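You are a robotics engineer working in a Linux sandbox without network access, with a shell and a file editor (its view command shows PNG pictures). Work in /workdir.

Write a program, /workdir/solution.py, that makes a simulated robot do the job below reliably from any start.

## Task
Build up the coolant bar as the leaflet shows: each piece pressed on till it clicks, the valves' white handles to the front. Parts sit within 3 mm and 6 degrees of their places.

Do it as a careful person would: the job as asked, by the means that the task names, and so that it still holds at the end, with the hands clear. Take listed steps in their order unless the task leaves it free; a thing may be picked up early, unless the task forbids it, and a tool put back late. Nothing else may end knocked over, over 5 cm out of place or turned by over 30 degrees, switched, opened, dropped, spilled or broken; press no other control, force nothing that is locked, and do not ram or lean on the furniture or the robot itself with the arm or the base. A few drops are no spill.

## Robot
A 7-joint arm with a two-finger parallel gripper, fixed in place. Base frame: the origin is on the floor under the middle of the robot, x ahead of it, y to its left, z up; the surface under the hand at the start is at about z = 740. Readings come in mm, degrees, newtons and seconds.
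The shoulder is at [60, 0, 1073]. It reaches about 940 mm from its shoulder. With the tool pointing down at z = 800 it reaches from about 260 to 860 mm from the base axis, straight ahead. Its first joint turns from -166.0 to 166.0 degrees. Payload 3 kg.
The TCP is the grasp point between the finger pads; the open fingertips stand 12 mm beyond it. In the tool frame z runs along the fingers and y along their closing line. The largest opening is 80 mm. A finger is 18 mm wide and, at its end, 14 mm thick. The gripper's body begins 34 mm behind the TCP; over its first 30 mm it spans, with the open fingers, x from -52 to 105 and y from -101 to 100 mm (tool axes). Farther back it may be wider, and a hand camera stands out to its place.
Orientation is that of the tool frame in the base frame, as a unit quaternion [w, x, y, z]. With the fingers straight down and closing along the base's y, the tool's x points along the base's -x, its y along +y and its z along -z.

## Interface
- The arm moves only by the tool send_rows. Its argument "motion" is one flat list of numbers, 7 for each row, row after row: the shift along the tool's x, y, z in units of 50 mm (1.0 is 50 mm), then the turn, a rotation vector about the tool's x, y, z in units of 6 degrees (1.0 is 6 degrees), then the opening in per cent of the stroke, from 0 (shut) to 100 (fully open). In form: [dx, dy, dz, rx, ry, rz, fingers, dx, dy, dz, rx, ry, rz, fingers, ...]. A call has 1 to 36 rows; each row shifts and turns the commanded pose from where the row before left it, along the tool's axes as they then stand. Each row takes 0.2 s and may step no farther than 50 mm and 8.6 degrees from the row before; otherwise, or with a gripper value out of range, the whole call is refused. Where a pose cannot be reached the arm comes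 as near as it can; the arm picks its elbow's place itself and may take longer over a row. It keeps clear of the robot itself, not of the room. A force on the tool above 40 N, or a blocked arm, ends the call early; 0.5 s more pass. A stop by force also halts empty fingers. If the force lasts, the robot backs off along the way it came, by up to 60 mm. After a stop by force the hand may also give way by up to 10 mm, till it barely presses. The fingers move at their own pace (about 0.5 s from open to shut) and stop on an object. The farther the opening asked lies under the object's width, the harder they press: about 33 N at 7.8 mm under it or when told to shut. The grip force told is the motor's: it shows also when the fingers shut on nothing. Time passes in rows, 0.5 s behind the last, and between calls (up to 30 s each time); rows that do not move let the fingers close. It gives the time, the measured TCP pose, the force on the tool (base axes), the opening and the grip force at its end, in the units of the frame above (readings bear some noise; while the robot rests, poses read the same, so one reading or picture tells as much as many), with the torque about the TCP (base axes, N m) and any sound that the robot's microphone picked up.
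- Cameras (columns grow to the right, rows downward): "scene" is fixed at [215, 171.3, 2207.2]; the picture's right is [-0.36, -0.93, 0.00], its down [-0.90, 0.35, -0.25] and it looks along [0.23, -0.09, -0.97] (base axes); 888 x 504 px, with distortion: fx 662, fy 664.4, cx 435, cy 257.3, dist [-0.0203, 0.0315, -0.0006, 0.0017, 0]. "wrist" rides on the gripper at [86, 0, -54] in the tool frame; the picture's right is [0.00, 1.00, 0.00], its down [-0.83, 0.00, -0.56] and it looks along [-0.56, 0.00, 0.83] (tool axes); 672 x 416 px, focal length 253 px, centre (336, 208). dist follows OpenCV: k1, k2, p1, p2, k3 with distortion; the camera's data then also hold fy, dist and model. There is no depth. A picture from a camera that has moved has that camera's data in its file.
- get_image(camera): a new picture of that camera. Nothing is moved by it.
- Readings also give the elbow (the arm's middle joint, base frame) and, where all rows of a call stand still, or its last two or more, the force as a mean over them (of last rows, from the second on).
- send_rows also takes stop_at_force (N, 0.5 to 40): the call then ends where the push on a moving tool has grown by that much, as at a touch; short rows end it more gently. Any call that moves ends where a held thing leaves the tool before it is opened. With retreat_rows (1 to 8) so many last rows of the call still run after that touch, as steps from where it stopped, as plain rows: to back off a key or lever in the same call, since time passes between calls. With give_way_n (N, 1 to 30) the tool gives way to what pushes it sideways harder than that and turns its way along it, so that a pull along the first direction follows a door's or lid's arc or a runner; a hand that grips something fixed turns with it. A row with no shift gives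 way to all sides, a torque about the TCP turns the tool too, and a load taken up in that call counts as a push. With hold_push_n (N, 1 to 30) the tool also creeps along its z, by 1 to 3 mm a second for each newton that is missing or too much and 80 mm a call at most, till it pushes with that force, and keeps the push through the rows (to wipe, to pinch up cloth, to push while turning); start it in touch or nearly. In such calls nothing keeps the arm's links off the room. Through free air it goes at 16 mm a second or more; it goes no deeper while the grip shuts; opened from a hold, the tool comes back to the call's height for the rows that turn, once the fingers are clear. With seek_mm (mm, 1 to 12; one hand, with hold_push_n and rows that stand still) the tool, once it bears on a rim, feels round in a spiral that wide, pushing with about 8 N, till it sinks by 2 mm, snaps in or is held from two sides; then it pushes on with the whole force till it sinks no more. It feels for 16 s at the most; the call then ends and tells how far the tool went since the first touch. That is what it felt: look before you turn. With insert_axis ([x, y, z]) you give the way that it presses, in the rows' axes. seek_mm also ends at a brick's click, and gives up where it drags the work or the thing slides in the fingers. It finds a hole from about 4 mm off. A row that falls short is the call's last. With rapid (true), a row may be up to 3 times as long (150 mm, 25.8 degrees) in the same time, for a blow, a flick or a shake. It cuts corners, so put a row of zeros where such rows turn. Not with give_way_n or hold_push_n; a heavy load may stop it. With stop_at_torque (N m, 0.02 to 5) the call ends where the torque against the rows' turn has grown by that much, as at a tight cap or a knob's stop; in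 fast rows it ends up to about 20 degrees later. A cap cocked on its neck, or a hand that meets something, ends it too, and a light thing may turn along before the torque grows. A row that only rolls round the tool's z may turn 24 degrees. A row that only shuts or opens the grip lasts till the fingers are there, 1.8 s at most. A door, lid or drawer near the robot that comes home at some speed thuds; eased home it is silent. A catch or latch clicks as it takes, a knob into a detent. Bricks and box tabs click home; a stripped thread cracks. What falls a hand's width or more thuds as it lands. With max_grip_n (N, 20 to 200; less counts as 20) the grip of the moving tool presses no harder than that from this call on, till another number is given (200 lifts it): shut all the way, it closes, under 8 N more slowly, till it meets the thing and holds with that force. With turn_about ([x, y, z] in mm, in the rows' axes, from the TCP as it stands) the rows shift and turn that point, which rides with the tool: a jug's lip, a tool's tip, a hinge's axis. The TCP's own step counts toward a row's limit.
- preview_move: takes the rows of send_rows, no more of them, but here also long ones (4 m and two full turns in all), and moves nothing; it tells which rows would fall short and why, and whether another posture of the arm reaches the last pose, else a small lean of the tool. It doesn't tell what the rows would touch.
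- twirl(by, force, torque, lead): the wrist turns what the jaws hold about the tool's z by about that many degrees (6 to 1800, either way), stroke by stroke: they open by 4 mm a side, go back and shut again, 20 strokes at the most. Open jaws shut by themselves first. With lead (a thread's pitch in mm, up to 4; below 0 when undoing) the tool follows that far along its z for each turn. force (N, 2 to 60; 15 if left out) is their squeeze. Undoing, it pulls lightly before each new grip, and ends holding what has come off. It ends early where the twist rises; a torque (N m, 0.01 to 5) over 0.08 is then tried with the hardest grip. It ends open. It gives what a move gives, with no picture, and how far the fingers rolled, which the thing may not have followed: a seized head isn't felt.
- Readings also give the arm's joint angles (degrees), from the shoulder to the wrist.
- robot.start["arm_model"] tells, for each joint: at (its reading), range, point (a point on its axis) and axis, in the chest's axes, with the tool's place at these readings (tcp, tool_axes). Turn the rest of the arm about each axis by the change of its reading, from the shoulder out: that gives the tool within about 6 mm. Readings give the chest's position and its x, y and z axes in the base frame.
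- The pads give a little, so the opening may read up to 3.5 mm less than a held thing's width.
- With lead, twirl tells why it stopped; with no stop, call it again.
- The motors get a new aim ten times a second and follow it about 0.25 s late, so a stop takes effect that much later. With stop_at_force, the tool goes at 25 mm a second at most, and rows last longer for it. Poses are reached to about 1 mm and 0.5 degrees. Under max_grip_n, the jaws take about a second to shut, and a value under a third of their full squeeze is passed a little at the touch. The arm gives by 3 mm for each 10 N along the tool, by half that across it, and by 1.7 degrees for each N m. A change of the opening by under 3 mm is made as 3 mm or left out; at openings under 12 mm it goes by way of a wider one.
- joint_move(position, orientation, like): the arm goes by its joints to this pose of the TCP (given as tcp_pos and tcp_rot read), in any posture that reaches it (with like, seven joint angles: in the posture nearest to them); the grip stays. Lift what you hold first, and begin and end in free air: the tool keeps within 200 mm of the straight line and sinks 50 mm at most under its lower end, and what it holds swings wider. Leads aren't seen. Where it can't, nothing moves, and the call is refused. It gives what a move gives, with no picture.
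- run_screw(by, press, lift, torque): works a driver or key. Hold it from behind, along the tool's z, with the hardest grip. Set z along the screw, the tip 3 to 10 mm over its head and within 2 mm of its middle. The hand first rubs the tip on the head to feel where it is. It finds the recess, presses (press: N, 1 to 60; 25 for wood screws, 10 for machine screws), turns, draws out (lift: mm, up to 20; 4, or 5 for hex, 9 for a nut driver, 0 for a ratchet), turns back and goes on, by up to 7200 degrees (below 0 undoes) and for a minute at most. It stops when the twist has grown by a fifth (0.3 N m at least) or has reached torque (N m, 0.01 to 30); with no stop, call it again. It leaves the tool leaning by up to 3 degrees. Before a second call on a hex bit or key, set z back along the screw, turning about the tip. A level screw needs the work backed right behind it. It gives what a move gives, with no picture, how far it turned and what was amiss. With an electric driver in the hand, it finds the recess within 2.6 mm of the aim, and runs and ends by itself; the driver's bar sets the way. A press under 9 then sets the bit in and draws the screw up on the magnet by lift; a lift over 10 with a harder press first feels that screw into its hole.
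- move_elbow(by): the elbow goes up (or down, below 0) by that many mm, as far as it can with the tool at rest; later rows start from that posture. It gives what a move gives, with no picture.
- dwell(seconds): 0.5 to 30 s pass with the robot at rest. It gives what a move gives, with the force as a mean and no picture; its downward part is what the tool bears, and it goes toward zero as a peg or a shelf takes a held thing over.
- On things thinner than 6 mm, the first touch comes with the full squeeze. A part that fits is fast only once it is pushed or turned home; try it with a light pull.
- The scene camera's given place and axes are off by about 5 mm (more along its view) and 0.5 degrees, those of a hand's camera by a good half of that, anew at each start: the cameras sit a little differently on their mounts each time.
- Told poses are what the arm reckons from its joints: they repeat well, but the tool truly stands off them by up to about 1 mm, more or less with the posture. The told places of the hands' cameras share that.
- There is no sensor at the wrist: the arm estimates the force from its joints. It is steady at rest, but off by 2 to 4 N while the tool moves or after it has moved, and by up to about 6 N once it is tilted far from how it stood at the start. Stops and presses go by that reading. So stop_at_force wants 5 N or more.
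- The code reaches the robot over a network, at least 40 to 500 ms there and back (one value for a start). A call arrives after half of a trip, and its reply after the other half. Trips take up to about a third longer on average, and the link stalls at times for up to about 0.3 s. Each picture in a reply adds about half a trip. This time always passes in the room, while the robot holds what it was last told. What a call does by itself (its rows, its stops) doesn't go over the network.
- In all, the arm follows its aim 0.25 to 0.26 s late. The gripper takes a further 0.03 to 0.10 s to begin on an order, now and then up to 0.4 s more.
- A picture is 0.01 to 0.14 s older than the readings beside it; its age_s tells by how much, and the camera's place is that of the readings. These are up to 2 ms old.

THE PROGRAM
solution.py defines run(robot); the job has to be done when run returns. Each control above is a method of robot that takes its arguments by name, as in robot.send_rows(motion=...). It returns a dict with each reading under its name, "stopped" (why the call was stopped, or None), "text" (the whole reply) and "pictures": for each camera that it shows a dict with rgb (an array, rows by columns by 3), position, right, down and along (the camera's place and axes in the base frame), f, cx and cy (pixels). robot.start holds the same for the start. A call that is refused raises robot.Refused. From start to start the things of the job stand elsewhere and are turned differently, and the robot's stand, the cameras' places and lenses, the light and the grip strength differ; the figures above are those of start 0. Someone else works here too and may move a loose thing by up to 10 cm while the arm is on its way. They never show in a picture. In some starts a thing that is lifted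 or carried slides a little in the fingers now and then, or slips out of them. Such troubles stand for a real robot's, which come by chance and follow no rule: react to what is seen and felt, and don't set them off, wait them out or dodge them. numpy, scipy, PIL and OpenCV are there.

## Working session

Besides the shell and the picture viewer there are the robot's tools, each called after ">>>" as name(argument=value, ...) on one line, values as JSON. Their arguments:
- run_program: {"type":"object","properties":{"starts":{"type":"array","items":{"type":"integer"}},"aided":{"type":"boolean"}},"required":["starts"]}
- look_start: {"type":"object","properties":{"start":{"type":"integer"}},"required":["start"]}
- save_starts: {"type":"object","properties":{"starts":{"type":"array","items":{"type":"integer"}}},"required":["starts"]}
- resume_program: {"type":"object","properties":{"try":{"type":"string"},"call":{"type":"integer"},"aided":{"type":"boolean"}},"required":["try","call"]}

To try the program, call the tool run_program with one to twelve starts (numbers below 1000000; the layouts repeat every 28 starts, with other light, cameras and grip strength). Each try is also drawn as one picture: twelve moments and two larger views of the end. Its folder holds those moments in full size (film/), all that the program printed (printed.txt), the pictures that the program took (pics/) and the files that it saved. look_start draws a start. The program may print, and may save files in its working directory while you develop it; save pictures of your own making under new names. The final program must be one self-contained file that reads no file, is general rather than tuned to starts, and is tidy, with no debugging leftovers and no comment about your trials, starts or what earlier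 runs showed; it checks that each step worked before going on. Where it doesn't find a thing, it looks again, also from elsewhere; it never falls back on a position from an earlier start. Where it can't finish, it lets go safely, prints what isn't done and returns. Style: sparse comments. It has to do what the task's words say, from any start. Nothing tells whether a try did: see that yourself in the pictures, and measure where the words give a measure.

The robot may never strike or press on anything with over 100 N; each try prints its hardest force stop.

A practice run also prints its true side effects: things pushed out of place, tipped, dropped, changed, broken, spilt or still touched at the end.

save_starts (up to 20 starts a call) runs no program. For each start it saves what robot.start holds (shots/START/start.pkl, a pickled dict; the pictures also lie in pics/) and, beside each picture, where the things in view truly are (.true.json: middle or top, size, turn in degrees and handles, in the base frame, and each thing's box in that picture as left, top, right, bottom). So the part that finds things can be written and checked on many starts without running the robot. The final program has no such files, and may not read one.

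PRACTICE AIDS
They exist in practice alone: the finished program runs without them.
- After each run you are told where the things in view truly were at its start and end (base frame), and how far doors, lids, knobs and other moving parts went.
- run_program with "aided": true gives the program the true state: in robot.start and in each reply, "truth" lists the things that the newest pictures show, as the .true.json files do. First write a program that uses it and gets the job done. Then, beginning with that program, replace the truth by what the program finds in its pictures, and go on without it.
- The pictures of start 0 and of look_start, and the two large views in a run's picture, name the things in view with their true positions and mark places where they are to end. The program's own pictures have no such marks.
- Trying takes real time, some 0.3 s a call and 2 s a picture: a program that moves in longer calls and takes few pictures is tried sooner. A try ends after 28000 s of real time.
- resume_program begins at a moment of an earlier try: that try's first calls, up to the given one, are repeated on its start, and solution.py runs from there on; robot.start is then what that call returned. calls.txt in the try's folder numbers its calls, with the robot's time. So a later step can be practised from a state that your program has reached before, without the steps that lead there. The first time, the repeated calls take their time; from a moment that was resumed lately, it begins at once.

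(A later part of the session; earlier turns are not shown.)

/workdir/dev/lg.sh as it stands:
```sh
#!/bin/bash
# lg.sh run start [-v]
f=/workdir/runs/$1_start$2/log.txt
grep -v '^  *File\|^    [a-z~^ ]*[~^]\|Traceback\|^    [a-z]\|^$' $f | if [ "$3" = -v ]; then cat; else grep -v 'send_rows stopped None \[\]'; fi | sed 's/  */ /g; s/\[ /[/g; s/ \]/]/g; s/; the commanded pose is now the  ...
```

```bash
cd /workdir && cat src/c_vision.py src/d_scene.py
```

```text
# ---------------------------------------------------------------- pictures

def chroma(rgb):
    logs = np.log(cv2.GaussianBlur(rgb.astype(np.float32), (0, 0), 0.8) + 3)
    return logs[..., 0] - logs[..., 1], logs[..., 1] - logs[..., 2], logs.mean(-1)


def paint(canvas, outlines, value=1):
    for uv in outlines:
        corners16 = np.round(np.clip(uv, -2000, 3000) * 16).astype(np.int32)
        cv2.fillConvexPoly(canvas, cv2.convexHull(corners16), value, shift=4)
    return canvas


def grown(mask, radius):
    disc = cv2.getStructuringElement(cv2.MORPH_ELLIPSE, (2 * radius + 1,) * 2)
    return cv2.dilate(mask.astype(np.uint8), disc) > 0


def sample(image, uv, smooth=True):
    uv = np.clip(uv, -9, 9999).astype(np.float32)
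    return cv2.remap(image, uv, None, cv2.INTER_LINEAR if smooth else cv2.INTER_NEAREST)


class Lens:
    """What is learned about the hand camera: its colour cast and how it sits on its mount."""

    def __init__(self, rgb):
        a, b, light = chroma(rgb)
        wood = (a > 0.05) & (b > 0.1)
        self.light = np.median(light[wood])
        grey = (light > self.light) & (a < 0.02) & (np.abs(b) < 0.09)
        self.cast = (np.median(a[grey]), np.median(b[grey])) if grey.sum() > 500 else (-0.13, -0.02)
        self.error = np.zeros(6)

    def classify(self, rgb):
        a, b, light = chroma(rgb)
        a, b = a - self.cast[0], b - self.cast[1]
        wood = (a > 0.16) & (b > 0.12) & (a < 0.55) & (b < 0.45)
        light -= np.median(light[wood]) if wood.mean() > 0.1 else self.light
        grey = (a > -0.3) & (np.abs(b - a) < 0.3) & (a + b < np.interp(light, (-1.2, -0.8, -0.2), (0.75, 0.35, 0.26)))
        black = grey & (light < -0.27)
        glints = ~grown(~grown(black, 3), 3) & grey & (light < 0.15)
        tests = {RED: (a > 0.5) & (a - b > 0.42), GREEN: (a < -0.14) & (b > 0.14) & (b - a > 0.42),
                 YELLOW: (b > 0.4) & (b - a > 0.32), BLUE: (b < -0.28) & (a < -0.12) & (a + b < -0.58),
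                 BLACK: black | glints, WHITE: grey, WOOD: (a > 0.08) & (b > 0.05) & (a + b < 0.9)}
        return np.select(list(tests.values()), list(tests), OTHER).astype(np.uint8)


class View:
    """A picture of the hand camera."""

    def __init__(self, picture, width, lens):
        self.lens, self.width, self.shift = lens, width, np.zeros(3)
        axes = np.array([picture[key] for key in ("right", "down", "along")]).T
        self.told = pose(Rotation.from_matrix(axes).as_matrix(), picture["position"])
        self.f, self.centre = picture["f"], np.array([picture["cx"], picture["cy"]]) - 0.5
        self.rgb = cv2.GaussianBlur(picture["rgb"].astype(np.float32), (0, 0), 0.6)
        self.colours = lens.classify(picture["rgb"])
        self.update()
        self.mask_hand()

    @property
    def tool(self):
        return shifted(self.told @ inverse(CAMERA), self.shift)

    def mask_hand(self):
        hand = self.paint([apply(self.tool, V) for V in fingers(self.width)])
        self.labels = np.where(grown(hand, 4 if self.lens.error.any() else 12), UNSEEN, self.colours).astype(np.uint8)
        self.labels[-14:] = UNSEEN

    def update(self):
        self.T = shifted(self.told @ twist(self.lens.error), self.shift)
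        self.eye = self.T[:3, 3]
        self.matrix = np.diag([self.f, self.f, 1]) @ inverse(self.T)[:3]

    def project(self, points):
        P = self.matrix[:, :3] @ points.reshape(-1, 3).T + self.matrix[:, 3:]
        uv = P[:2] / np.maximum(P[2], 1.0) + self.centre[:, None]
        return cv2.transpose(uv).reshape(points.shape[:-1] + (2,))

    def shows(self, point, margin=0):
        uv = self.project(point)
        return ((uv > -margin) & (uv < np.array(self.colours.shape[::-1]) + margin)).all(-1)

    def at(self, points):
        """Colour classes where these points fall."""
        return sample(self.labels, self.project(points), False)

    def paint(self, pieces):
        ahead = [X for X in pieces if ((X - self.eye) @ self.T[:3, 2]).max() > 20]
        return paint(np.zeros(self.colours.shape, np.uint8), [self.project(X) for X in ahead]) > 0

    def silhouette(self, body, colour=None):
        return self.paint([apply(body.T, V) for c, V in body.shape.pieces if colour in (None, c)])

    def clutter(self, point, span, colours, others):
        """Where, round a point, other things stand before it or have one of these colours."""
        pieces, ray = [], unit(point - self.eye)
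        for other in others:
            shape = other.shape
            offsets = apply(other.T, shape.centres) - self.eye
            along = offsets @ ray
            aside = np.linalg.norm(offsets - along[:, None] * ray, axis=1) - np.linalg.norm(shape.halves, axis=1)
            close = aside < (span + 15) * along / np.linalg.norm(point - self.eye)
            if close.any():
                seen, eye = apply(inverse(other.T), np.array([point, self.eye]))
                nearest = np.clip(seen, shape.centres - shape.halves, shape.centres + shape.halves)
                hides = (((eye - nearest) * (seen - nearest)).sum(1) <= 0) | np.isin(shape.colours, colours)
                pieces += [apply(other.T, shape.pieces[i][1]) for i in np.flatnonzero(close & hides)]
        return self.paint(pieces)


def outline(view, body):
    """Points along a body's outline: place, pixel, outward normal and colour."""
    shape = body.shape
    X = apply(body.T, shape.points)
    uv, depth = view.project(X).astype(np.float32), (X - view.eye) @ view.T[:3, 2]
    drawn = [(c, s) for c, s in zip(shape.colours, shape.slices) if c != OTHER and depth[s].min() > 15]
    if not drawn:
        return X[:0], uv[:0], uv[:0], shape.colours[:0]
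    hulls = [cv2.convexHull(uv[s], returnPoints=False)[:, 0] + s.start for _, s in drawn]
    sizes = np.array([len(hull) for hull in hulls])
    firsts = np.cumsum(sizes) - sizes
    tails = np.concatenate(hulls)
    heads = np.roll(tails, -1)
    heads[firsts + sizes - 1] = tails[firsts]
    steps = uv[heads] - uv[tails]
    normals = unit(steps[:, ::-1] * (1, -1))
    lengths = np.hypot(*steps.T)
    run = np.cumsum(lengths)
    along = np.arange(0.5, run[-1], max(2.0, run[-1] / 500))
    side = np.searchsorted(run, along)
    t = ((run[side] - along) / lengths[side])[:, None]
    places, pixels = (A[tails[side]] * t + A[heads[side]] * (1 - t) for A in (X, uv))
    piece = np.searchsorted(firsts, side, "right") - 1
    colours, depths = np.array([c for c, _ in drawn]), np.array([depth[s].mean() for _, s in drawn])
    beyond = normals @ (pixels + normals[side]).T - (uv[tails] * normals).sum(1)[:, None]
    covers = (colours[:, None] == colours[piece]) | (depths[:, None] < depths[piece])
    keep = ~(covers & ~np.logical_or.reduceat(beyond > 0, firsts)).any(0)
    return places[keep], pixels[keep], normals[side][keep], colours[piece][keep]


def edges(view, body, reach, hidden):
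    """Outline points, how their pixels move with them, and how far outside them the picture's edge lies."""
    X, uv, normals, colours = outline(view, body)
    if not len(X):
        return X, X, np.zeros(0)
    offsets = np.arange(-reach - 4, reach + 4.1, 0.5)
    rays = uv[:, None] + offsets[:, None] * normals[:, None]
    labels = np.where(sample(hidden.view(np.uint8), rays, False), UNSEEN, sample(view.labels, rays, False))
    seen = (labels[:, np.abs(offsets) <= 2] != UNSEEN).all(1)
    X, rays, normals, labels, colours = X[seen], rays[seen], normals[seen], labels[seen], colours[seen]
    if not len(X):
        return X, X, np.zeros(0)
    inside = labels == colours[:, None]
    window = np.r_[np.full(6, 1 / 6), np.zeros(9)]
    outside = np.where(inside, 0.4 * (labels == WHITE), labels != UNSEEN)
    likely = np.minimum(ndimage.correlate1d(inside * 1.0, window, axis=1),
                        ndimage.correlate1d(outside, window[::-1], axis=1))
    rgb = np.sqrt(sample(view.rgb, rays) + 4)
    slope = np.linalg.norm(np.gradient(rgb, axis=1), axis=-1)
    crest = slope >= ndimage.maximum_filter1d(slope, 3, axis=1)
    score = crest * (likely > 0.3) * np.sqrt(slope * likely) * (1 - 0.4 * (offsets / (reach + 0.5)) ** 2)
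    best = 8 + score[:, 8:-8].argmax(1)
    index = np.arange(len(X))
    near = slope[index[:, None], best[:, None] + np.arange(-3, 4)]
    near = np.maximum(near - 0.6 * near[:, 3:4], 0) + 1e-9
    miss = np.where(score[index, best] > 0.25, offsets[best] + 0.5 * near @ np.arange(-3, 4) / near.sum(1), np.nan)
    P = (X - view.eye) @ view.T[:3, :3]
    gain = np.column_stack([normals, -(normals * P[:, :2]).sum(1) / P[:, 2]]) * view.f / P[:, 2:]
    return X, gain @ view.T[:3, :3].T, miss


def adjust(views, joints, others=(), reaches=(6, 4, 3, 2, 2), wobble=0.0, calibrate=False):
    """Fits outlines to the pictures, and returns for each body the share of its outline that lies on an edge.

    A joint is a list of bodies, a frame, and how far they may shift and turn together in that frame.
    With wobble the views may shift, and with calibrate the camera's seat is fitted too.
    """
    lens, first = views[0].lens, 6 + 3 * len(views)
    spread = np.concatenate([np.array([3, 3, 4, 0.4, 0.4, 0.4]) * calibrate, np.full(first - 6, wobble)]
                            + [s for _, _, s in joints]) + 1e-5
    x = np.zeros(len(spread))
    if calibrate:
        x[:6] = lens.error
    if wobble:
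        x[6:first] = np.concatenate([view.shift for view in views])
    begun = {body: body.T for bodies, _, _ in joints for body in bodies}
    movers = {body: [k for k, joint in enumerate(joints) if body in joint[0]] for body in begun}
    pairs = [(i, body, view.clutter(body.middle, body.shape.span, [body.shape.colour], set(others) - {body}))
             for body in begun for i, view in enumerate(views) if view.shows(body.middle, 150)]
    for reach in reaches:
        H, g = np.diag(spread ** -2), -x / spread ** 2
        counts = {body: np.zeros(2) for body in begun}
        for i, body, hidden in pairs:
            X, gain, miss = edges(views[i], body, reach, hidden)
            counts[body] += (np.abs(miss) < 1.2).sum(), len(miss)
            X, gain, miss = (a[np.isfinite(miss)] for a in (X, gain, miss))
            J = np.hstack([-levers(X, gain, views[i].T), -gain] + [levers(X, gain, joints[k][1]) for k in movers[body]])
            weight = 1 / (1 + (miss / (0.35 * reach)) ** 2)
            used = np.concatenate([np.r_[:6, 6 + 3 * i:9 + 3 * i]] + [first + 6 * k + np.r_[:6] for k in movers[body]])
            swell, total = J.T @ weight, weight.sum() + 2  # blur and glare move a whole outline in or out
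            H[np.ix_(used, used)] += J.T @ (J * weight[:, None]) - np.outer(swell, swell) / total
            g[used] += J.T @ (miss * weight) - swell * (miss @ weight) / total
        x += np.linalg.solve(H, g)
        if calibrate:
            lens.error = x[:6].copy()
        for i, view in enumerate(views):
            if wobble:
                view.shift = x[6 + 3 * i:9 + 3 * i].copy()
            view.update()
        moves = [frame @ twist(move) @ inverse(frame) for (_, frame, _), move in zip(joints, x[first:].reshape(-1, 6))]
        for body, T in begun.items():
            for k in reversed(movers[body]):
                T = moves[k] @ T
            body.T = T
    return [on / max(seen, 25) for on, seen in counts.values()]


def levers(X, gain, frame):
    return np.hstack([gain @ frame[:3, :3], np.radians(np.cross(X - frame[:3, 3], gain) @ frame[:3, :3])])


def free(body, mm=8, degrees=20):
    return [body], pose(p=body.middle), np.repeat([mm, degrees], 3)


def flat(body, lift=0.3):
    return [body], pose(p=body.T[:3, 3]), np.array([8, 8, lift, 0, 0, 8])


# ---------------------------------------------------------------- finding things

CELL = 4.0
SUPPORTS = (BENCH, BENCH + 12)
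RESTING = {"cap": (0, 90, 180), "valve": (0, 93), "pipe": (0, 90), "jet": (0, 105), "fan": (0, 104, 180),
           "rose": (0, 82, 180)}


def kind(name):
    return name.split()[-1]


def keyed(name):
    return kind(name) in ("valve", "fan")


def bench_heading(picture):
    """Roughly where the bench lies, from the fixed camera's picture."""
    radius, bearing = np.meshgrid(np.arange(250, 1100, 10.0), np.arange(-150, 150, 1.0))
    spots = level(bearing) * radius[..., None]
    P = (spots + BENCH * EZ - picture["position"]) @ np.array([picture[k] for k in ("right", "down", "along")]).T
    a, b, _ = chroma(sample(picture["rgb"], P[..., :2] / P[..., 2:] * picture["f"] + (picture["cx"], picture["cy"])))
    wood = ndimage.binary_opening((a > 0.09) & (b > 0.11), iterations=2)
    if wood.sum() < 300:
        return heading(np.asarray(picture["along"]))
    moments = cv2.moments(cv2.convexHull(spots[wood][:, :2].astype(np.float32)))
    return heading(np.array([moments["m10"], moments["m01"]]))


def laid(shape, R, spot, support):
    """Pose of a shape with its middle over a spot and its lowest point on a support."""
    return pose(R, np.r_[spot[:2] - (R @ shape.middle)[:2], support - (shape.points @ R[2]).min()])


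def resting(name, propped=False):
    """Orientations in which a part comes to rest, on its own or propped against something."""
    found = []
    for tilt in RESTING[kind(name)] + (25, 50, 72, 125, 150, 180) * propped:
        upright = tilt % 180 == 0
        spins = (17, 163) if kind(name) == "valve" and not upright else (0, 90) if name == "fan" and propped else (0,)
        yaws = np.arange(0, 360, 15) if not upright else (0, 60, 120) if name == "fan" else (0,)
        lie = turn(EX if name == "fan" else EY, tilt)
        found += [turn(EZ, yaw) @ lie @ turn(EZ, spin) for spin in spins for yaw in yaws]
    return np.array(found)


def probes(shape):
    """Points that fill a shape, and points just outside its sides and ends."""
    steps = np.arange(-26, 27, 2.5)
    grid = corners(steps, steps, np.arange(-6, shape.length + 7, 2.5))
    d = shape.distances(grid)[:, [colour == shape.colour for colour, _ in shape.pieces]].min(1)
    pick = np.random.default_rng(0).permutation
    return pick(grid[d < -1.5])[:90], pick(grid[(d > 4) & (d < 7)])[:70]


PROBES = {name: probes(shape) for name, shape in PARTS.items()}


def heap(mask, height, face=None):
    """An obstacle over some cells: their distance map, its top, and a plane that it stays behind."""
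    return ndimage.distance_transform_edt(~mask) * CELL - CELL, BENCH + height, face


def leaflet_face(spots):
    """The plane of the leaning leaflet, if these cells end toward the robot in an edge as long as its foot."""
    rim = cv2.approxPolyDP(cv2.convexHull(spots[:, :2].astype(np.float32)), 10, True)[:, 0]
    for a, b in zip(rim, np.roll(rim, 1, 0)):
        normal = level(heading(b - a) + 90)
        normal *= -np.sign(normal[:2] @ a)
        edge = (spots @ normal).max()
        if 370 < np.linalg.norm(b - a) < 460 and normal[:2] @ unit(a + b) < -0.8 and edge < normal[:2] @ a + 20:
            return np.r_[normal + 0.42 * EZ, -edge - 6 - 0.42 * BENCH] / np.hypot(1, 0.42)
    return None


< truncated lines 310-367 >
...    inner, outer = (image[::2, ::2].astype(np.float32) for image in (inner, outer))
        window = corners(*[np.arange(-18, 19) * 2 * CELL] * 2, (0,))
        for name, shape in BOARDS.items():
            self.things.pop(name, None)
            scores = []
            for yaw in range(0, 180, 4):
                d = (np.abs(window @ turn(EZ, yaw))[:, :2] - shape.halves[0, :2]).max(1).reshape(37, 37)
                fill, rim = d < -3, (d > 3) & (d < 16)
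                score = cv2.filter2D(inner, -1, fill / fill.sum()) + cv2.filter2D(outer, -1, rim / rim.sum())
                scores.append((score.max(), yaw, score.argmax()))
            score, yaw, index = max(scores)
            if score < 1.2:
                continue
            spot = self.grid[::2, ::2].reshape(-1, 3)[index] + BENCH * EZ
            tries = [Body(shape, pose(turn(EZ, yaw + quarter), spot)) for quarter in (0, 90)]
            shares = [adjust(views, [flat(body)], self.others(), (8, 6, 4, 2, 2)) for body in tries]
            self.things[name] = tries[int(np.argmax(shares))]
            inner[self.footprint([self.things[name]], 0)[::2, ::2]] = -1

    def find_heaps(self, views):
        """Marks the bench top, and on it whatever is neither part nor board: tall things and low ones."""
        labels = self.plane(views, BENCH)
        bare = (labels == WOOD).any(0)
        regions, _ = ndimage.label(ndimage.binary_opening(bare, iterations=2))
        largest = regions == np.bincount(regions[regions > 0]).argmax()
        bare &= grown(largest, 4)
        self.bench = ~grown(paint(np.zeros(bare.shape, np.uint8), [np.argwhere(largest)[:, ::-1]]) == 0, 4)
        covered = ~bare & (labels != UNSEEN).any(0) & ~self.footprint(self.others(), 8)
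        pale = ndimage.binary_closing((labels == WHITE).any(0), iterations=4)
        far = np.linalg.norm(self.grid, axis=-1) > 480
        tall = ndimage.binary_opening(covered & pale & far, np.ones((13, 13)))
        tall = ndimage.binary_fill_holes(ndimage.binary_dilation(tall, iterations=8, mask=covered))
        low = ndimage.binary_opening(covered & self.bench & ~tall, np.ones((2, 2)))
        regions, count = ndimage.label(tall & self.bench)
        self.bench &= ~tall & (np.linalg.norm(self.grid, axis=-1) < 1080)
        self.heaps = []
        for region in (regions == i + 1 for i in range(count)):
            face = leaflet_face(self.grid[region])
            if face is not None:
                self.heaps.append(heap(region, 275, face))
                tall &= ~grown(region, 6)
        self.heaps += [heap(mask, height) for mask, height in ((tall, 275), (low, 22)) if mask.any()]

    def evidence(self, view, colour, point, others):
        """For each pixel: +1 if it shows the colour, -1 if it rules the colour out, else 0."""
        labels = view.labels
        weights = (labels == colour).astype(np.float32) - ((labels == WOOD) | (labels == WHITE))
        return weights * ~grown(view.clutter(point, 120, (BLACK, RED, GREEN, YELLOW, BLUE), others), 1)

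    def clusters(self, views, colour, others):
        """Groups of bench cells over which the views agree on a colour."""
        hits = np.zeros(self.bench.shape, bool)
        for height in (752, 764, 778):
            labels = self.plane(views, height)
            yes, no = (labels == colour).sum(0), np.isin(labels, (WOOD, WHITE)).sum(0)
            hits |= (yes >= min(2, len(views))) & ((labels == WOOD).sum(0) <= yes // 3) & (no <= yes)
        fixed = [body for body in others if body.shape is BAR or body.shape.colour == colour]
        hits &= self.bench & ~self.footprint(fixed, 0)
        regions, count = ndimage.label(grown(hits, 2))
        groups = [self.grid[hits & (regions == i + 1)] for i in range(count)]
        return sorted((spots for spots in groups if 6 <= len(spots) < 1500), key=len, reverse=True)[:12]

    def guesses(self, names, views, spots, weights, propped):
        """For each part, the resting poses that best fill what is seen over a group of cells."""
        low = np.r_[spots.min(0)[:2] - 20, BENCH]
        high = np.r_[spots.max(0)[:2] + 20, BENCH + 20 + max(PARTS[name].length for name in names)]
        axes = [np.arange(a, b, 2.5) for a, b in zip(low, high)]
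        voxels = np.stack(np.meshgrid(*axes, indexing="ij"), -1)
        votes = np.array([sample(w, view.project(voxels).reshape(len(voxels), -1, 2), False)
                          for view, w in zip(views, weights)]).reshape((-1,) + voxels.shape[:3])
        field = np.pad((votes.sum(0) - (votes < 0).sum(0)) / np.maximum((votes != 0).sum(0), 2), 1, constant_values=-2)
        field = np.maximum(field, -1)

        def read(points):
            index = np.clip(np.round((points - low) / 2.5).astype(int) + 1, 0, np.array(field.shape) - 1)
            return field[index[..., 0], index[..., 1], index[..., 2]]

        for name in names:
            shape, (fill, rim) = PARTS[name], PROBES[name]
            poses, scores = [], []
            for R, support in itertools.product(resting(name, propped), SUPPORTS):
                T = laid(shape, R, np.zeros(2), support)
                good = spots[read(spots + apply(T, shape.middle)) > -0.3]
                if len(good):
                    score = (read(good[:, None] + apply(T, fill)).mean(1)
                             - 0.5 * np.maximum(read(good[:, None] + apply(T, rim)), 0).mean(1))
                    poses.append(shifted(T, good[score.argmax()]))
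                    scores.append(score.max())
            kept = []
            for i in np.argsort(scores)[::-1]:
                if scores[i] < max(-0.05, max(scores) - 0.4):
                    break
                body, upright = Body(shape, poses[i]), abs(poses[i][2, 2]) > 0.9
                if (upright or len(kept) < 5) and all(
                        angle(body.T[:3, 2], k.T[:3, 2]) > 25 or np.linalg.norm(body.middle - k.middle) > 15
                        for k in kept):
                    kept.append(body)
                    yield scores[i] + 0.1 * upright, name, Body(shape, poses[i])

    def pixels(self, body, views, weights, colour):
        """The evidence under a body's silhouette, and the pixels that it claims."""
        gain, claimed = np.zeros(2), []
        for i, (view, w) in enumerate(zip(views, weights)):
            index = np.flatnonzero(view.silhouette(body, colour))
            values = w.ravel()[index]
            gain += (values > 0).sum(), (values < 0).sum()
            claimed.append(index[values > 0] + i * w.size)
        return gain, np.concatenate(claimed)

    def refine(self, name, body, views, others):
        adjust(views, [free(body)], others, (5, 4, 3))
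        starts, fits = [body.T], []
        if keyed(name):
            spin(body, views)
            starts += [body.T] * int(apart(body.T, starts[0])[1] > 8)
        for body.T in starts:
            fits.append((adjust(views, [free(body, 4, 12)], others, (4, 3, 2, 2))[0], body.T))
        share, body.T = max(fits, key=lambda fit: fit[0])
        return share

    def find_parts(self, names, views, near=None, propped=False):
        """Looks for parts of one colour, anywhere or near a point. Those that aren't seen are struck off."""
        colour, others = PARTS[names[0]].colour, self.others(*names)
        options = {name: [(0.0, None, np.zeros(0, int))] for name in names}
        guesses = []
        for spots in self.clusters(views, colour, others):
            if near is None or np.linalg.norm((spots - near)[:, :2], axis=1).min() < 30:
                weights = [self.evidence(view, colour, spots.mean(0) + (BENCH + 15) * EZ, others) for view in views]
                guesses += [guess + (weights,) for guess in self.guesses(names, views, spots, weights, propped)]
        for name in names:
            ranked = sorted((guess for guess in guesses if guess[1] == name), key=lambda guess: -guess[0])[:7]
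            if near is not None and name in self.things:
                weights = [self.evidence(view, colour, near, others) for view in views]
                ranked.insert(0, (1.0, name, Body(PARTS[name], self.things[name].T), weights))
            for score, _, body, weights in ranked:
                if len(options[name]) > 3 and score < ranked[1][0] - 0.3:
                    break
                share = self.refine(name, body, views, others)
                (yes, no), claimed = self.pixels(body, views, weights, colour)
                sunk = BENCH - apply(body.T, body.shape.points)[:, 2].min()
                if yes > 1.2 * no and share > 0.45 and -30 < sunk < 5:
                    favour = 1.3 if name == "cap" and body.T[2, 2] > 0.85 else 1
                    options[name].append(((yes - no) * share * favour, body, claimed))
        options = list(options.values())
        total = np.zeros([len(found) for found in options])
        for i, found in enumerate(options):
            total += np.expand_dims([o[0] for o in found], [a for a in range(len(names)) if a != i])
            for k in range(i):
                shared = [[len(np.intersect1d(a[2], b[2], True)) for b in found] for a in options[k]]
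                total -= 1.5 * np.expand_dims(shared, [a for a in range(len(names)) if a not in (i, k)])
        for name, found, choice in zip(names, options, np.unravel_index(total.argmax(), total.shape)):
            self.things.pop(name, None)
            if found[choice][1] is not None:
                self.things[name] = found[choice][1]

    def rested(self, name, T, eye=None):
        """The nearest pose in which a part rests by itself, on the same line of sight if an eye is given."""
        shape, up, ups = PARTS[name], T[2, :3], resting(name)[:, 2]
        if kind(name) != "valve":
            ups = ups @ turn(EZ, 180 * (up[1] < 0) if name == "fan" else heading(-up)).T
        R, middle = swing(T[:3, :3] @ ups[angle(ups, up).argmin()], EZ) @ T[:3, :3], apply(T, shape.middle)
        below = np.array([[*middle[:2], BENCH + 6]])
        on_board = any(self.things[n].distance(below)[0] < 0 for n in BOARDS if n in self.things)
        T = laid(shape, R, middle, SUPPORTS[on_board])
        ray = -EZ if eye is None else unit(middle - eye)
        return shifted(T, (apply(T, shape.middle) - middle)[2] * ray * (1, 1, 0) / min(ray[2], -0.5))

    def find_close(self, name, views):
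        """Fits a loose part again. Pictures from one side hardly show its height, so resting poses are favoured."""
        known, others = self.things[name], self.others(name)

        def fit(T, favour):
            body = Body(known.shape, T)
            return adjust(views, [flat(body, 0.1)], others)[0] + favour, body

        rest = self.rested(name, known.T)
        sure = np.linalg.norm(apply(rest - known.T, known.shape.points), axis=1).max() < 4
        fits = [fit(rest if sure else known.T, 0.15)]
        if fits[0][0] < 0.9:
            self.find_parts([name], views, known.middle)
            if name in self.things:
                T = self.things.pop(name).T
                fits += [fit(self.rested(name, T, views[-1].eye), 0.1), fit(T, 0)]
        share, body = max(fits, key=lambda found: found[0])
        if share > 0.55:
            self.things[name] = body

    def disturbed(self, view, point):
        """Whether a loose thing near a point is no longer where it was."""
        for name, body in self.things.items():
            if name == "bar" or name in self.mounted or np.linalg.norm(body.middle - point) > 130 + body.shape.span:
                continue
            if name in BOARDS:
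                top = corners(*[np.linspace(6 - half, half - 6, 12) for half in body.shape.halves[0, :2]], (12,))
                labels = view.at(apply(body.T, top)[None])
                gone, there = (labels == WOOD).sum(), (labels == WHITE).sum() / 6
            else:
                weights = self.evidence(view, body.shape.colour, body.middle, self.others(name))
                votes = sample(weights, view.project(apply(body.T, PROBES[name][0])[None]), False)
                gone, there = (votes < 0).sum() / 2, (votes > 0).sum()
            if gone > max(there, 12):
                return True
        return False

    def find_all(self, views):
        """Everything but the bar and what is mounted on it. Returns the parts that weren't found."""
        loose = [name for name in PARTS if name not in self.mounted]
        for name in loose:
            self.things.pop(name, None)
        self.find_boards(views)
        self.find_heaps(views)
        for colour in (RED, GREEN, YELLOW, BLUE, BLACK):
            names = [name for name in loose if PARTS[name].colour == colour]
            if names:
                self.find_parts(names, views)
        for name in loose:
            body = self.things.get(name)
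            if body is None:
                self.find_parts([name], views, propped=True)
            elif min(o.distance(apply(body.T, body.shape.points)).min() for o in self.others(name, *BOARDS)) < 15:
                self.find_parts([name], views, body.middle)
        self.find_heaps(views)
        return [name for name in loose if name not in self.things]


def seek(name, poses, views):
    """The one of these poses at which a part best fills its colour in the pictures."""
    colour, (fill, rim), scores = PARTS[name].colour, PROBES[name], np.zeros(len(poses))
    for view in views:
        inner, outer = view.at(apply(poses, fill)), view.at(apply(poses, rim))
        scores += ((inner == colour) * 1.0 - np.isin(inner, (WOOD, WHITE))).mean(1) - 0.3 * (outer == colour).mean(1)
    return poses[scores.argmax()]


def spin(body, views):
    """Turns a valve or the fan about its axis to where the pictures show its handle or blade."""
    shape = body.shape
    turns = body.T @ pose(turn(EZ, np.arange(0, 360, 6.0)))
    scores = np.zeros(len(turns))
    for view in views:
        if shape.colour == BLUE:
            labels = view.at(apply(turns, corners((-15, -11, 11, 15), (0,), (36, 40, 43))))
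            scores += ((labels == BLUE) * 1.0 - np.isin(labels, (WOOD, WHITE))).sum(1)
            continue
        inner = apply(turns, corners((-1.5, 1.5), (-26, -23, -20), (20, 24, 28, 32, 35)))
        rim = apply(turns, np.r_[corners((-3, 3), (-28.4,), (19, 25, 31, 37)), corners((-3, 3), (-25, -19), (16.5, 38.8))])
        core = view.silhouette(body, shape.colour)
        labels, over = view.at(inner), sample(core.view(np.uint8), view.project(inner), False) > 0
        facing = (turns[:, :3, 1] @ unit(body.middle - view.eye) > 0)[:, None]
        scores += np.where(over, facing * ((labels == WHITE) * 1.0 - (labels == shape.colour)), -1.0 * (labels == WOOD)).sum(1)
        slope = np.hypot(*np.gradient(np.log(view.rgb.mean(-1) + 10)))
        contrast = (np.minimum(slope / 0.05, 1) - 0.5) * ~grown(core, 2) * (view.labels != UNSEEN)
        scores += 2 * sample(contrast.astype(np.float32), view.project(rim)).sum(1)
    body.T = turns[ndimage.gaussian_filter1d(scores, 2, mode="wrap").argmax()]
```

```bash
cd /workdir && dev/lg.sh 014 12 | grep -E 'plan|TROUBLE|watch|survey ->|stopped|shove|park|loosen|push|relocate|mount' | grep -v 'snap' | cut -c1-170 | head -90
```

```text
 101 c44 survey -> v11 eye [-1.2 -0.2 0.2 5.9 10.6 0.] missing [] 34s
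 101 c44 plan -> cap c2.2(0.4,0.5) lean0 z17 w25/36 tilt0 1s
 101 c44 plan -> red valve c10.1(1.0,2.9) lean83 z8 w25/36 tilt13 3s
 101 c44 plan -> green valve c8.2(0.9,2.8) lean68 z9 w25/36 tilt26 1s
 101 c44 plan -> yellow valve c1.2(0.5,0.5) lean0 z31 w22/33 tilt1 3s
 101 c44 plan -> short pipe c5.7(0.8,0.7) lean-68 z50 w19/30 tilt23 2s
 101 c44 plan -> medium pipe c4.6(0.8,0.7) lean-53 z55 w25/36 tilt37 4s
 101 c44 plan -> long pipe c3.1(0.8,0.8) lean-30 z117 w25/36 tilt30 5s
 101 c44 plan -> fan c9.3(1.0,3.1) lean-90 z7 w25/36 tilt16 1s
 101 c44 plan -> rose c1.4(0.6,0.8) lean0 z36 w33/44 tilt1 3s
 101 c44 plan -> jet None 1s
 101 c44 relocate jet
 101 c44 plan -> jet None 1s
 101 c44 plan -> jet None 2s
 101 c44 push jet
 101 c44 shove -> [514.7 515.3 757.3] to [578.2 491. 757.3] tilt 12 10s
 147 c53 watch -> v13 err [0.8 0. -0.1] tilt 105.0/104
 149 c54 shove -> [513.8 514. 755.5] to [577.3 489.6 755.5] tilt 0 9s
 170 c59 send_rows stopped stopped in row 12: the force on the tool changed by as much as was asked; the commanded pose now lies on the row's line, as far along as the to
 225 c91 survey -> v19 eye [-1.2 -0.2 0.2 5.9 10.6 0.] missing [] 22s
 225 c91 plan -> jet None 1s
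 225 c91 relocate jet
 225 c91 plan -> jet None 1s
 225 c91 plan -> jet None 2s
 225 c91 push jet
 225 c91 shove -> [548.7 509.7 762.8] to [565.8 487.5 762.8] tilt 12 4s
 266 c98 watch -> v21 err [0.8 -0.9 -0.1] tilt 105.0/105
 268 c99 shove -> [537.1 505.2 758.4] to [585.1 502.9 758.4] tilt 12 7s
 291 c107 send_rows stopped stopped in row 6: the force on the tool changed by as much as was asked; the commanded pose now lies on the row's line, as far along as the to
 346 c139 survey -> v27 eye [-1.2 -0.2 0.2 5.9 10.6 0.] missing [] 17s
 346 c139 plan -> jet None 1s
 346 c139 relocate jet
 346 c139 plan -> jet None 1s
 346 c139 plan -> jet None 1s
 346 c139 push jet
 346 c139 shove -> [549.5 506. 758.2] to [597.2 501. 758.2] tilt 12 4s
 379 c146 watch -> v29 err [1.5 -0.5 -0.1] tilt 105.0/104
 382 c147 shove -> [536.5 496.5 755.5] to [584.4 495.1 755.5] tilt 0 5s
 455 c186 survey -> v35 eye [-1.2 -0.2 0.2 5.9 10.6 0.] missing [] 14s
 455 c186 plan -> jet None 1s
 455 c186 relocate jet
 455 c186 plan -> jet c5.6(0.9,0.9) lean-105 z8 w25/36 tilt7 1s
 480 c192 watch -> v37 err [0.7 0.3 -0.1] tilt 105.0/104
 480 c192 plan -> jet c3.6(0.8,0.8) lean-105 z8 w25/36 tilt7 1s
 493 c199 send_rows stopped stopped in row 6: the held thing left the tool [] [595.3 463. 814.2] [-1.3, -0.3, -2.3] 0.0
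 493 c199 take TROUBLE a move was stopped: stopped in row 6: the held thing left the tool
 493 c199 relocate TROUBLE a move was stopped: stopped in row 6: the held thing left the tool
 548 c229 survey -> v43 eye [-1.2 -0.2 0.2 5.9 10.6 0.] missing [] 20s
 548 c229 plan -> jet None 1s
 548 c229 plan -> cap c2.3(0.5,0.5) lean0 z16 w25/36 tilt1 1s
 581 c236 watch -> v45 err [0.9 0.2 -0.2] tilt 0.0/0
 581 c236 plan -> cap c0.3(0.3,0.7) lean0 z16 w25/36 tilt0 1s
 595 c243 mount 
 647 c277 plan -> red valve c10.0(1.1,2.7) lean82 z8 w25/36 tilt13 2s
 661 c284 watch -> v53 err [1.2 -0.8 0.5] tilt 93.0/93
 661 c284 plan -> red valve c7.7(0.7,2.9) lean82 z8 w25/36 tilt13 1s
 675 c291 mount 
 736 c329 plan -> red valve c0.7(0.5,0.5) lean0 z31 w22/33 tilt4 4s
 796 c357 plan -> green valve c8.6(1.7,2.3) lean68 z9 w25/36 tilt26 1s
 816 c367 watch -> v65 err [0.6 -0.5 -0.5] tilt 93.0/93
 816 c367 plan -> green valve c5.9(0.8,2.8) lean68 z9 w25/36 tilt25 1s
 830 c374 mount 
 888 c409 plan -> green valve c0.5(0.3,0.3) lean0 z31 w22/33 tilt1 3s
 945 c437 plan -> yellow valve c1.5(0.7,0.5) lean0 z31 w22/33 tilt1 2s
 962 c445 watch -> v77 err [1.3 -0.2 -0.7] tilt 0.0/0 yaw -0
 962 c445 plan -> yellow valve c-0.9(0.4,0.4) lean0 z31 w22/33 tilt0 2s
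 976 c452 mount 
 1037 c492 plan -> short pipe c6.0(1.8,0.8) lean-53 z53 w19/30 tilt38 1s
 1054 c501 watch -> v85 err [1.5 -0.3 -0.3] tilt 90.0/90
 1054 c501 plan -> short pipe c3.7(1.3,0.9) lean-53 z53 w19/30 tilt38 1s
 1067 c508 mount 
 1125 c545 plan -> medium pipe c5.4(1.2,1.0) lean-53 z55 w25/36 tilt38 4s
 1144 c553 watch -> v93 err [1.4 0.3 -0.4] tilt 90.0/90
 1144 c553 plan -> medium pipe c2.5(0.7,0.7) lean-53 z55 w25/36 tilt37 4s
 1159 c559 mount 
 1216 c596 plan -> long pipe c2.7(0.6,0.6) lean-30 z117 w25/36 tilt30 3s
 1233 c604 watch -> v102 err [0.3 0.4 -0.6] tilt 0.0/0
 1233 c604 plan -> long pipe c0.7(0.4,0.8) lean-30 z117 w25/36 tilt30 3s
 1248 c611 mount 
 1303 c647 plan -> fan c9.0(0.7,3.1) lean-90 z7 w25/36 tilt16 1s
 1315 c653 watch -> v110 err [1.1 0.5 -0.9] tilt 104.0/104
 1315 c653 plan -> fan c7.4(0.6,3.3) lean-90 z7 w25/36 tilt16 1s
 1328 c660 mount 
 1395 c701 plan -> rose c0.7(0.3,0.4) lean0 z36 w33/44 tilt1 3s
 1410 c709 watch -> v118 err [0.4 -0.2 -0.1] tilt 0.0/0
 1410 c709 plan -> rose c-1.3(0.3,0.4) lean0 z36 w33/44 tilt0 3s
 1425 c716 mount 
 1479 c752 plan -> jet None 1s
 1479 c752 loosen ['jet']
 1479 c752 relocate jet
```

```bash
cd /workdir && cat dev/show.py dev/lib.py; python3 dev/show.py 2 2 014.12:13:jet 014.12:37:jet 014.12:36:jet 014.12:45:jet; ls runs/014_start12 | head -5; ls runs/014_start12/film; dev/lg.sh 014 12 | sed -n '/ 1479 c752 plan/,$p' | head -20 | cut -c1-150
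```

```text
exec(open('/workdir/dev/lib.py').read())
# usage: show.py cols zoom run:n[:lab] ...   (zoom 1 = whole picture; else crop round the tcp / a named thing)
cols,z=int(sys.argv[1]),float(sys.argv[2]); ims=[]
for a in sys.argv[3:]:
    r,n,*o=a.split(':'); r=r.replace('.','_start')
    v,d=recall(r,int(n)); bs=list(d['things'].values())+([d['held']] if d['held'] else [])
    if 'lab' in o: v.rgb=PAL[v.labels][:,:,::-1].astype(np.float32)
    if 'raw' in o: bs=[]
    c=[b.middle for k,b in d['things'].items() if k.replace(' ','') in o]
    im=overlay(v,bs) if z==1 else overlay(v,bs,z,c[0] if c else apply(v.tool,(0,0,15)),int(200/z))
    cv2.putText(im,a,(4,14),0,.5,(255,255,0),1); ims.append(im)
tile(ims,cols)
import glob,pickle,time,sys
for f in sorted(glob.glob('/workdir/src/[a-y]_*.py')): exec(compile(open(f).read(),f,'exec'))
np.set_printoptions(precision=1,suppress=True,linewidth=170)
def survey_data(s):
    f=glob.glob(f'/workdir/runs/0[01][09]_start{s}/shots.pkl')[0]
    S=pickle.load(open(f,'rb')); T={}
    for o in S:
        for t in o['truth']: T.setdefault(t['name'],t)
    return S,T
SURVEYED=[0,1,2,3,4,5,6,7,8,9,10,11,12,14,17]
PAL=np.array([(60,0,60),(255,0,255),(90,130,170),(255,255,255),(0,0,0),(0,0,255),(0,200,0),(0,255,255),(255,80,0)],np.uint8)
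def tile(ims,cols,path='/workdir/v/m.png'):
    ims=list(ims)
    while len(ims)%cols: ims.append(ims[0]*0)
    cv2.imwrite(path,np.vstack([np.hstack(ims[i:i+cols]) for i in range(0,len(ims),cols)]))
def overlay(view,bodies,z=1,centre=None,half=None):
    im=view.rgb[:,:,::-1].clip(0,255).astype(np.uint8); o=np.zeros(2)
    if centre is not None:
        c=view.project(centre).round(); im=cv2.getRectSubPix(im,(2*half+1,2*half+1),tuple(map(float,c))); o=c-half
    im=cv2.resize(im,None,fx=z,fy=z,interpolation=cv2.INTER_CUBIC)
    for b in bodies:
        for p in outline(view,b)[1]:
            q=((p-o+.5)*z-.5).round().astype(int)
            if abs(q).max()<5000: cv2.circle(im,tuple(map(int,q)),int(z>3),(255,0,255),-1)
    return im
SHAPES={**PARTS,**BOARDS,'bar':BAR}
def recall(run,n):
    d=pickle.load(open(glob.glob(f'/workdir/runs/{run}/v{n:03d}.pkl')[0],'rb'))
    p=dict(d['pic']); p['rgb']=cv2.imdecode(p['rgb'],1)
    lens=Lens(p['rgb'])
    if d['lens']: vars(lens).update(d['lens'])
    v=View(p,d['width'],lens); d['things']={n:Body(SHAPES[n],T) for n,T in d['things'].items()}
    d['held']=d['load'] and Body(PARTS[d['load']['name']],v.tool@inverse(d['load']['grip']))
    return v,d
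class Stub:
    pass
def job_at(run,n):
    v,d=recall(run,n); j=Job.__new__(Job); j.scene=Scene(0); j.lens=v.lens
    try:
        s=pickle.load(open(glob.glob(f'/workdir/runs/{run}/scene.pkl')[0],'rb')); j.scene.grid=j.scene.grid-j.scene.grid[0,0]+s['g0']; j.scene.heaps,j.scene.bench=s['heaps'],s['bench']
    except Exception as e: print('no scene')
    j.things=j.scene.things; j.things.update(d['things']); j.mounted=j.scene.mounted; j.mounted|=d['mounted']
    j.arm=Stub(); j.arm.q=d['q']; j.arm.width=d['width']; j.arm.T=tool_pose(d['q']); j.planner=Planner(j.scene,j.arm); j.load=d['load'] and Load(**d['load'])
    j.shunned={n:[] for n in PARTS}
    return j,v,d
calls.txt
film
film.png
log.txt
pics
00_0s.png
01_38s.png
02_143s.png
03_213s.png
04_371s.png
05_526s.png
06_830s.png
07_1137s.png
08_1401s.png
09_1640s.png
10_2017s.png
11_2306s.png
 1479 c752 plan -> jet None 1s
 1479 c752 loosen ['jet']
 1479 c752 relocate jet
 1479 c752 plan -> jet None 2s
 1479 c752 push jet
 1479 c752 shove -> None
 1479 c752 recover 
 1479 c752 withdraw 
 1479 c752 survey 
 1535 c777 survey -> v130 eye [-1.2 -0.2 0.2 5.9 10.6 0.] missing [] 6s
 1535 c777 plan -> jet None 1s
 1535 c777 loosen ['jet']
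 1535 c777 relocate jet
 1535 c777 plan -> jet None 2s
 1535 c777 push jet
 1535 c777 shove -> None
 1535 c777 recover 
 1535 c777 withdraw 
 1535 c777 survey 
 1594 c802 survey -> v136 eye [-1.2 -0.2 0.2 5.9 10.6 0.] missing [] 6s
```

View /workdir/v/m.png

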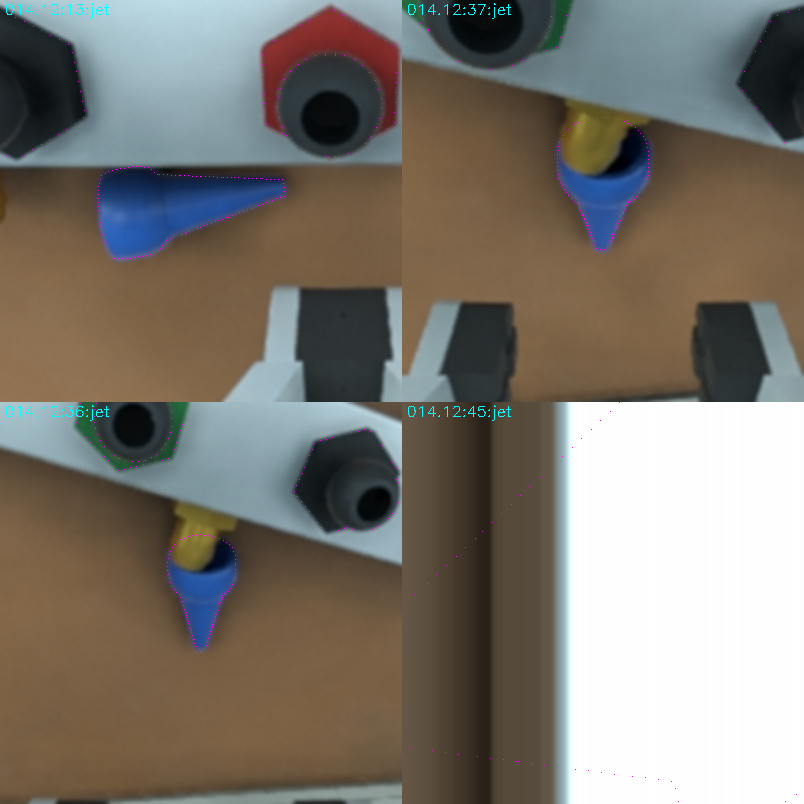

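```bash
cd /workdir && python3 dev/show.py 2 1 014.12:12 014.12:20 014.12:28 014.12:5 ; dev/lg.sh 014 12 -v | grep -E 'stopped in row' | cut -c1-30,200-400 | head
```

```text
 170 c59 send_rows stopped sto-2.2, 1.6, -0.1] 0.0
 291 c107 send_rows stopped st [-0.8, 1.4, -0.3] 0.0
 493 c199 send_rows stopped st
 493 c199 take TROUBLE a move 
 493 c199 relocate TROUBLE a m
```

View /workdir/v/m.png

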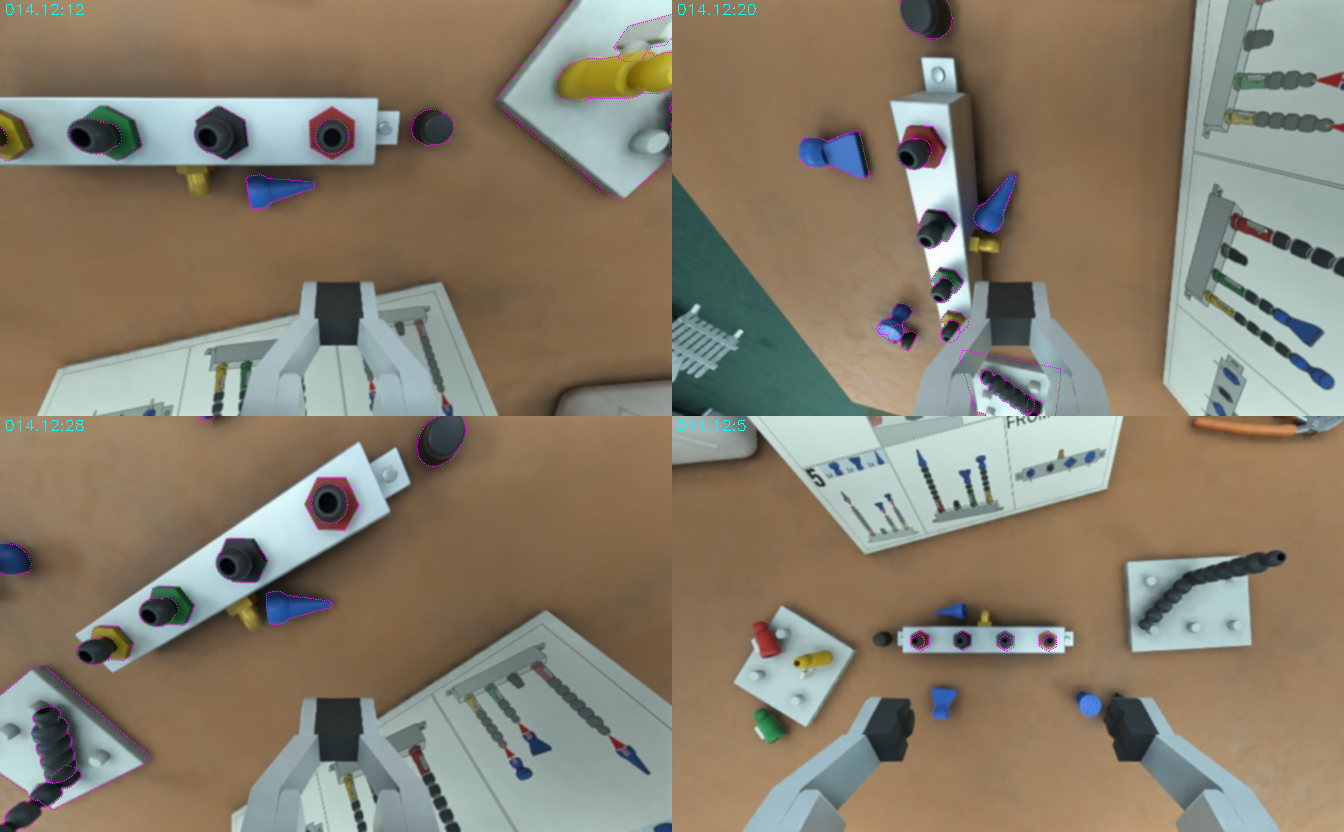

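```bash
cd /workdir && grep -c 'shove -> \[' runs/01[1-4]_start*/log.txt | grep -v ':0'; dev/lg.sh 014 3 | grep -E 'TROUBLE|trim|mount|true_up|fit_stack.*gre|stopped in' | grep -v snap | cut -c1-215 | sed -n '1,42p'
```

```text
runs/013_start4/log.txt:6
runs/013_start6/log.txt:3
runs/014_start11/log.txt:2
runs/014_start12/log.txt:6
 190 c84 mount 
 214 c109 true_up 4
 244 c131 mount 
 273 c161 true_up 5
 299 c183 mount 
 323 c206 fit_stack -> v37 n1 sh[62] shift[-0.3 0.1 -0.1] gre top[-2. 0.2] lean[-2.6 0.2] yaw0 m1.4 err [-0. 0.9 -0.7] tilt 2.6/2 yaw -1
 324 c208 fit_stack -> v38 n1 sh[55] shift[-0.6 0.2 -0.1] gre top[-2.7 -1.4] lean[-3.4 -1.8] yaw-0 m2.2 err [-1.8 1.6 -0.8] tilt 3.9/1 yaw -1
 325 c210 fit_stack -> v39 n1 sh[39] shift[-0.6 0.1 0.3] gre top[0.8 0.2] lean[1. 0.2] yaw-0 m0.6 err [-2. 0.9 -6.8] tilt 1.1/4 yaw -2
 331 c213 true_up 6
 344 c223 fit_stack -> v41 n2 sh[24] shift[0.1 0.4 -0.1] gre top[5.2 1.1] lean[6.6 1.4] yaw-4 m3.8 err [-0.4 4. -6.4] tilt 6.8/10 yaw -6
 344 c223 fit_stack -> v41 n2 sh[24] shift[-0. 0.3 -0.] gre top[6. 0.2] lean[7.7 0.3] yaw-136 m40.1 err [5.7 16.4 -5.8] tilt 7.7/10 yaw -138
 344 c223 fit_stack -> v41 n2 sh[13] shift[-0. 0.3 -0.] gre top[3.3 7.3] lean[4.2 9.4] yaw-136 m40.1 err [7.2 20. -7.7] tilt 10.3/10 yaw -138
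 344 c223 fit_stack -> v41 n2 sh[18] shift[-0. 0.3 -0.] gre top[1.6 6.6] lean[2.1 8.4] yaw-133 m39.2 err [5.9 20.4 -7.4] tilt 8.7/10 yaw -135
 344 c223 true_up TROUBLE the green valve is not on its ball
 411 c270 true_up 6
 452 c284 mount 
 484 c315 true_up 7
 497 c325 trim yellow valve
 550 c355 true_up 6
 560 c363 fit_stack -> v69 n2 sh[25] shift[-0. 0.5 -0.1] gre top[5.2 0.6] lean[6.7 0.7] yaw-6 m3.7 err [-0.8 4. -6.7] tilt 6.7/10 yaw -8
 560 c363 fit_stack -> v69 n2 sh[25] shift[-0.1 0.4 -0.] gre top[6. 0.1] lean[7.7 0.1] yaw-138 m40.8 err [6. 16.4 -6.1] tilt 7.7/10 yaw -140
 560 c363 fit_stack -> v69 n2 sh[13] shift[0.1 0.5 -0.3] gre top[6.3 4.7] lean[8. 6.] yaw-130 m38.3 err [6.5 18. -7.] tilt 10.0/10 yaw -132
 560 c363 fit_stack -> v69 n2 sh[20] shift[0. 0.4 -0.2] gre top[5.4 1.2] lean[6.8 1.5] yaw-134 m39.5 err [5.5 17.1 -6.4] tilt 7.0/10 yaw -136
 560 c363 true_up TROUBLE the green valve is not on its ball
 633 c410 true_up 6
 633 c410 true_up 6
 671 c418 fit_stack -> v83 n2 sh[25] shift[0.2 0.5 -0.1] gre top[5. 1.4] lean[6.3 1.8] yaw-7 m3.7 err [-0.6 4.6 -6.7] tilt 6.6/10 yaw -9
 671 c418 fit_stack -> v83 n2 sh[23] shift[0.2 0.5 -0.1] gre top[5.9 0.2] lean[7.5 0.2] yaw-134 m39.5 err [5.3 16.5 -6.2] tilt 7.5/10 yaw -136
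 671 c418 fit_stack -> v83 n2 sh[19] shift[0.2 0.5 -0.1] gre top[1.5 7.1] lean[2. 9.] yaw-136 m39.9 err [6.3 20.6 -7.6] tilt 9.3/10 yaw -138
 671 c418 fit_stack -> v83 n2 sh[18] shift[0.2 0.5 -0.1] gre top[1.5 6.9] lean[1.9 8.8] yaw-144 m42.4 err [7.5 20.4 -7.4] tilt 9.0/10 yaw -146
 671 c418 true_up TROUBLE the green valve is not on its ball
 743 c464 true_up 6
 743 c464 true_up 6
 778 c472 fit_stack -> v97 n2 sh[25] shift[0.1 0.2 -0.2] gre top[5.1 1.4] lean[6.6 1.8] yaw-5 m3.8 err [-0.4 4.3 -6.5] tilt 6.8/10 yaw -7
 778 c472 fit_stack -> v97 n2 sh[24] shift[0.1 0.2 -0.1] gre top[6.1 0.2] lean[7.8 0.3] yaw-136 m40.2 err [5.7 16.4 -5.9] tilt 7.8/10 yaw -138
 778 c472 fit_stack -> v97 n2 sh[18] shift[0.1 0.2 -0.2] gre top[1.4 7.5] lean[1.8 9.6] yaw-134 m39.3 err [6.2 20.8 -7.8] tilt 9.8/10 yaw -136
 778 c472 fit_stack -> v97 n2 sh[17] shift[0.1 0.2 -0.2] gre top[1.4 7.3] lean[1.7 9.3] yaw-146 m42.7 err [7.7 20.6 -7.6] tilt 9.5/10 yaw -148
 778 c472 true_up TROUBLE the green valve is not on its ball
 846 c518 true_up 6
 846 c518 true_up 6
 870 c526 fit_stack -> v111 n2 sh[25] shift[0.2 0.2 -0.2] gre top[5.2 1.1] lean[6.6 1.4] yaw-7 m3.8 err [-0.7 4.4 -6.7] tilt 6.8/10 yaw -9
 870 c526 fit_stack -> v111 n2 sh[24] shift[0.3 0.3 -0.1] gre top[6.3 0.1] lean[8. 0.1] yaw-138 m40.8 err [6.1 16.3 -6.2] tilt 8.0/10 yaw -140
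```

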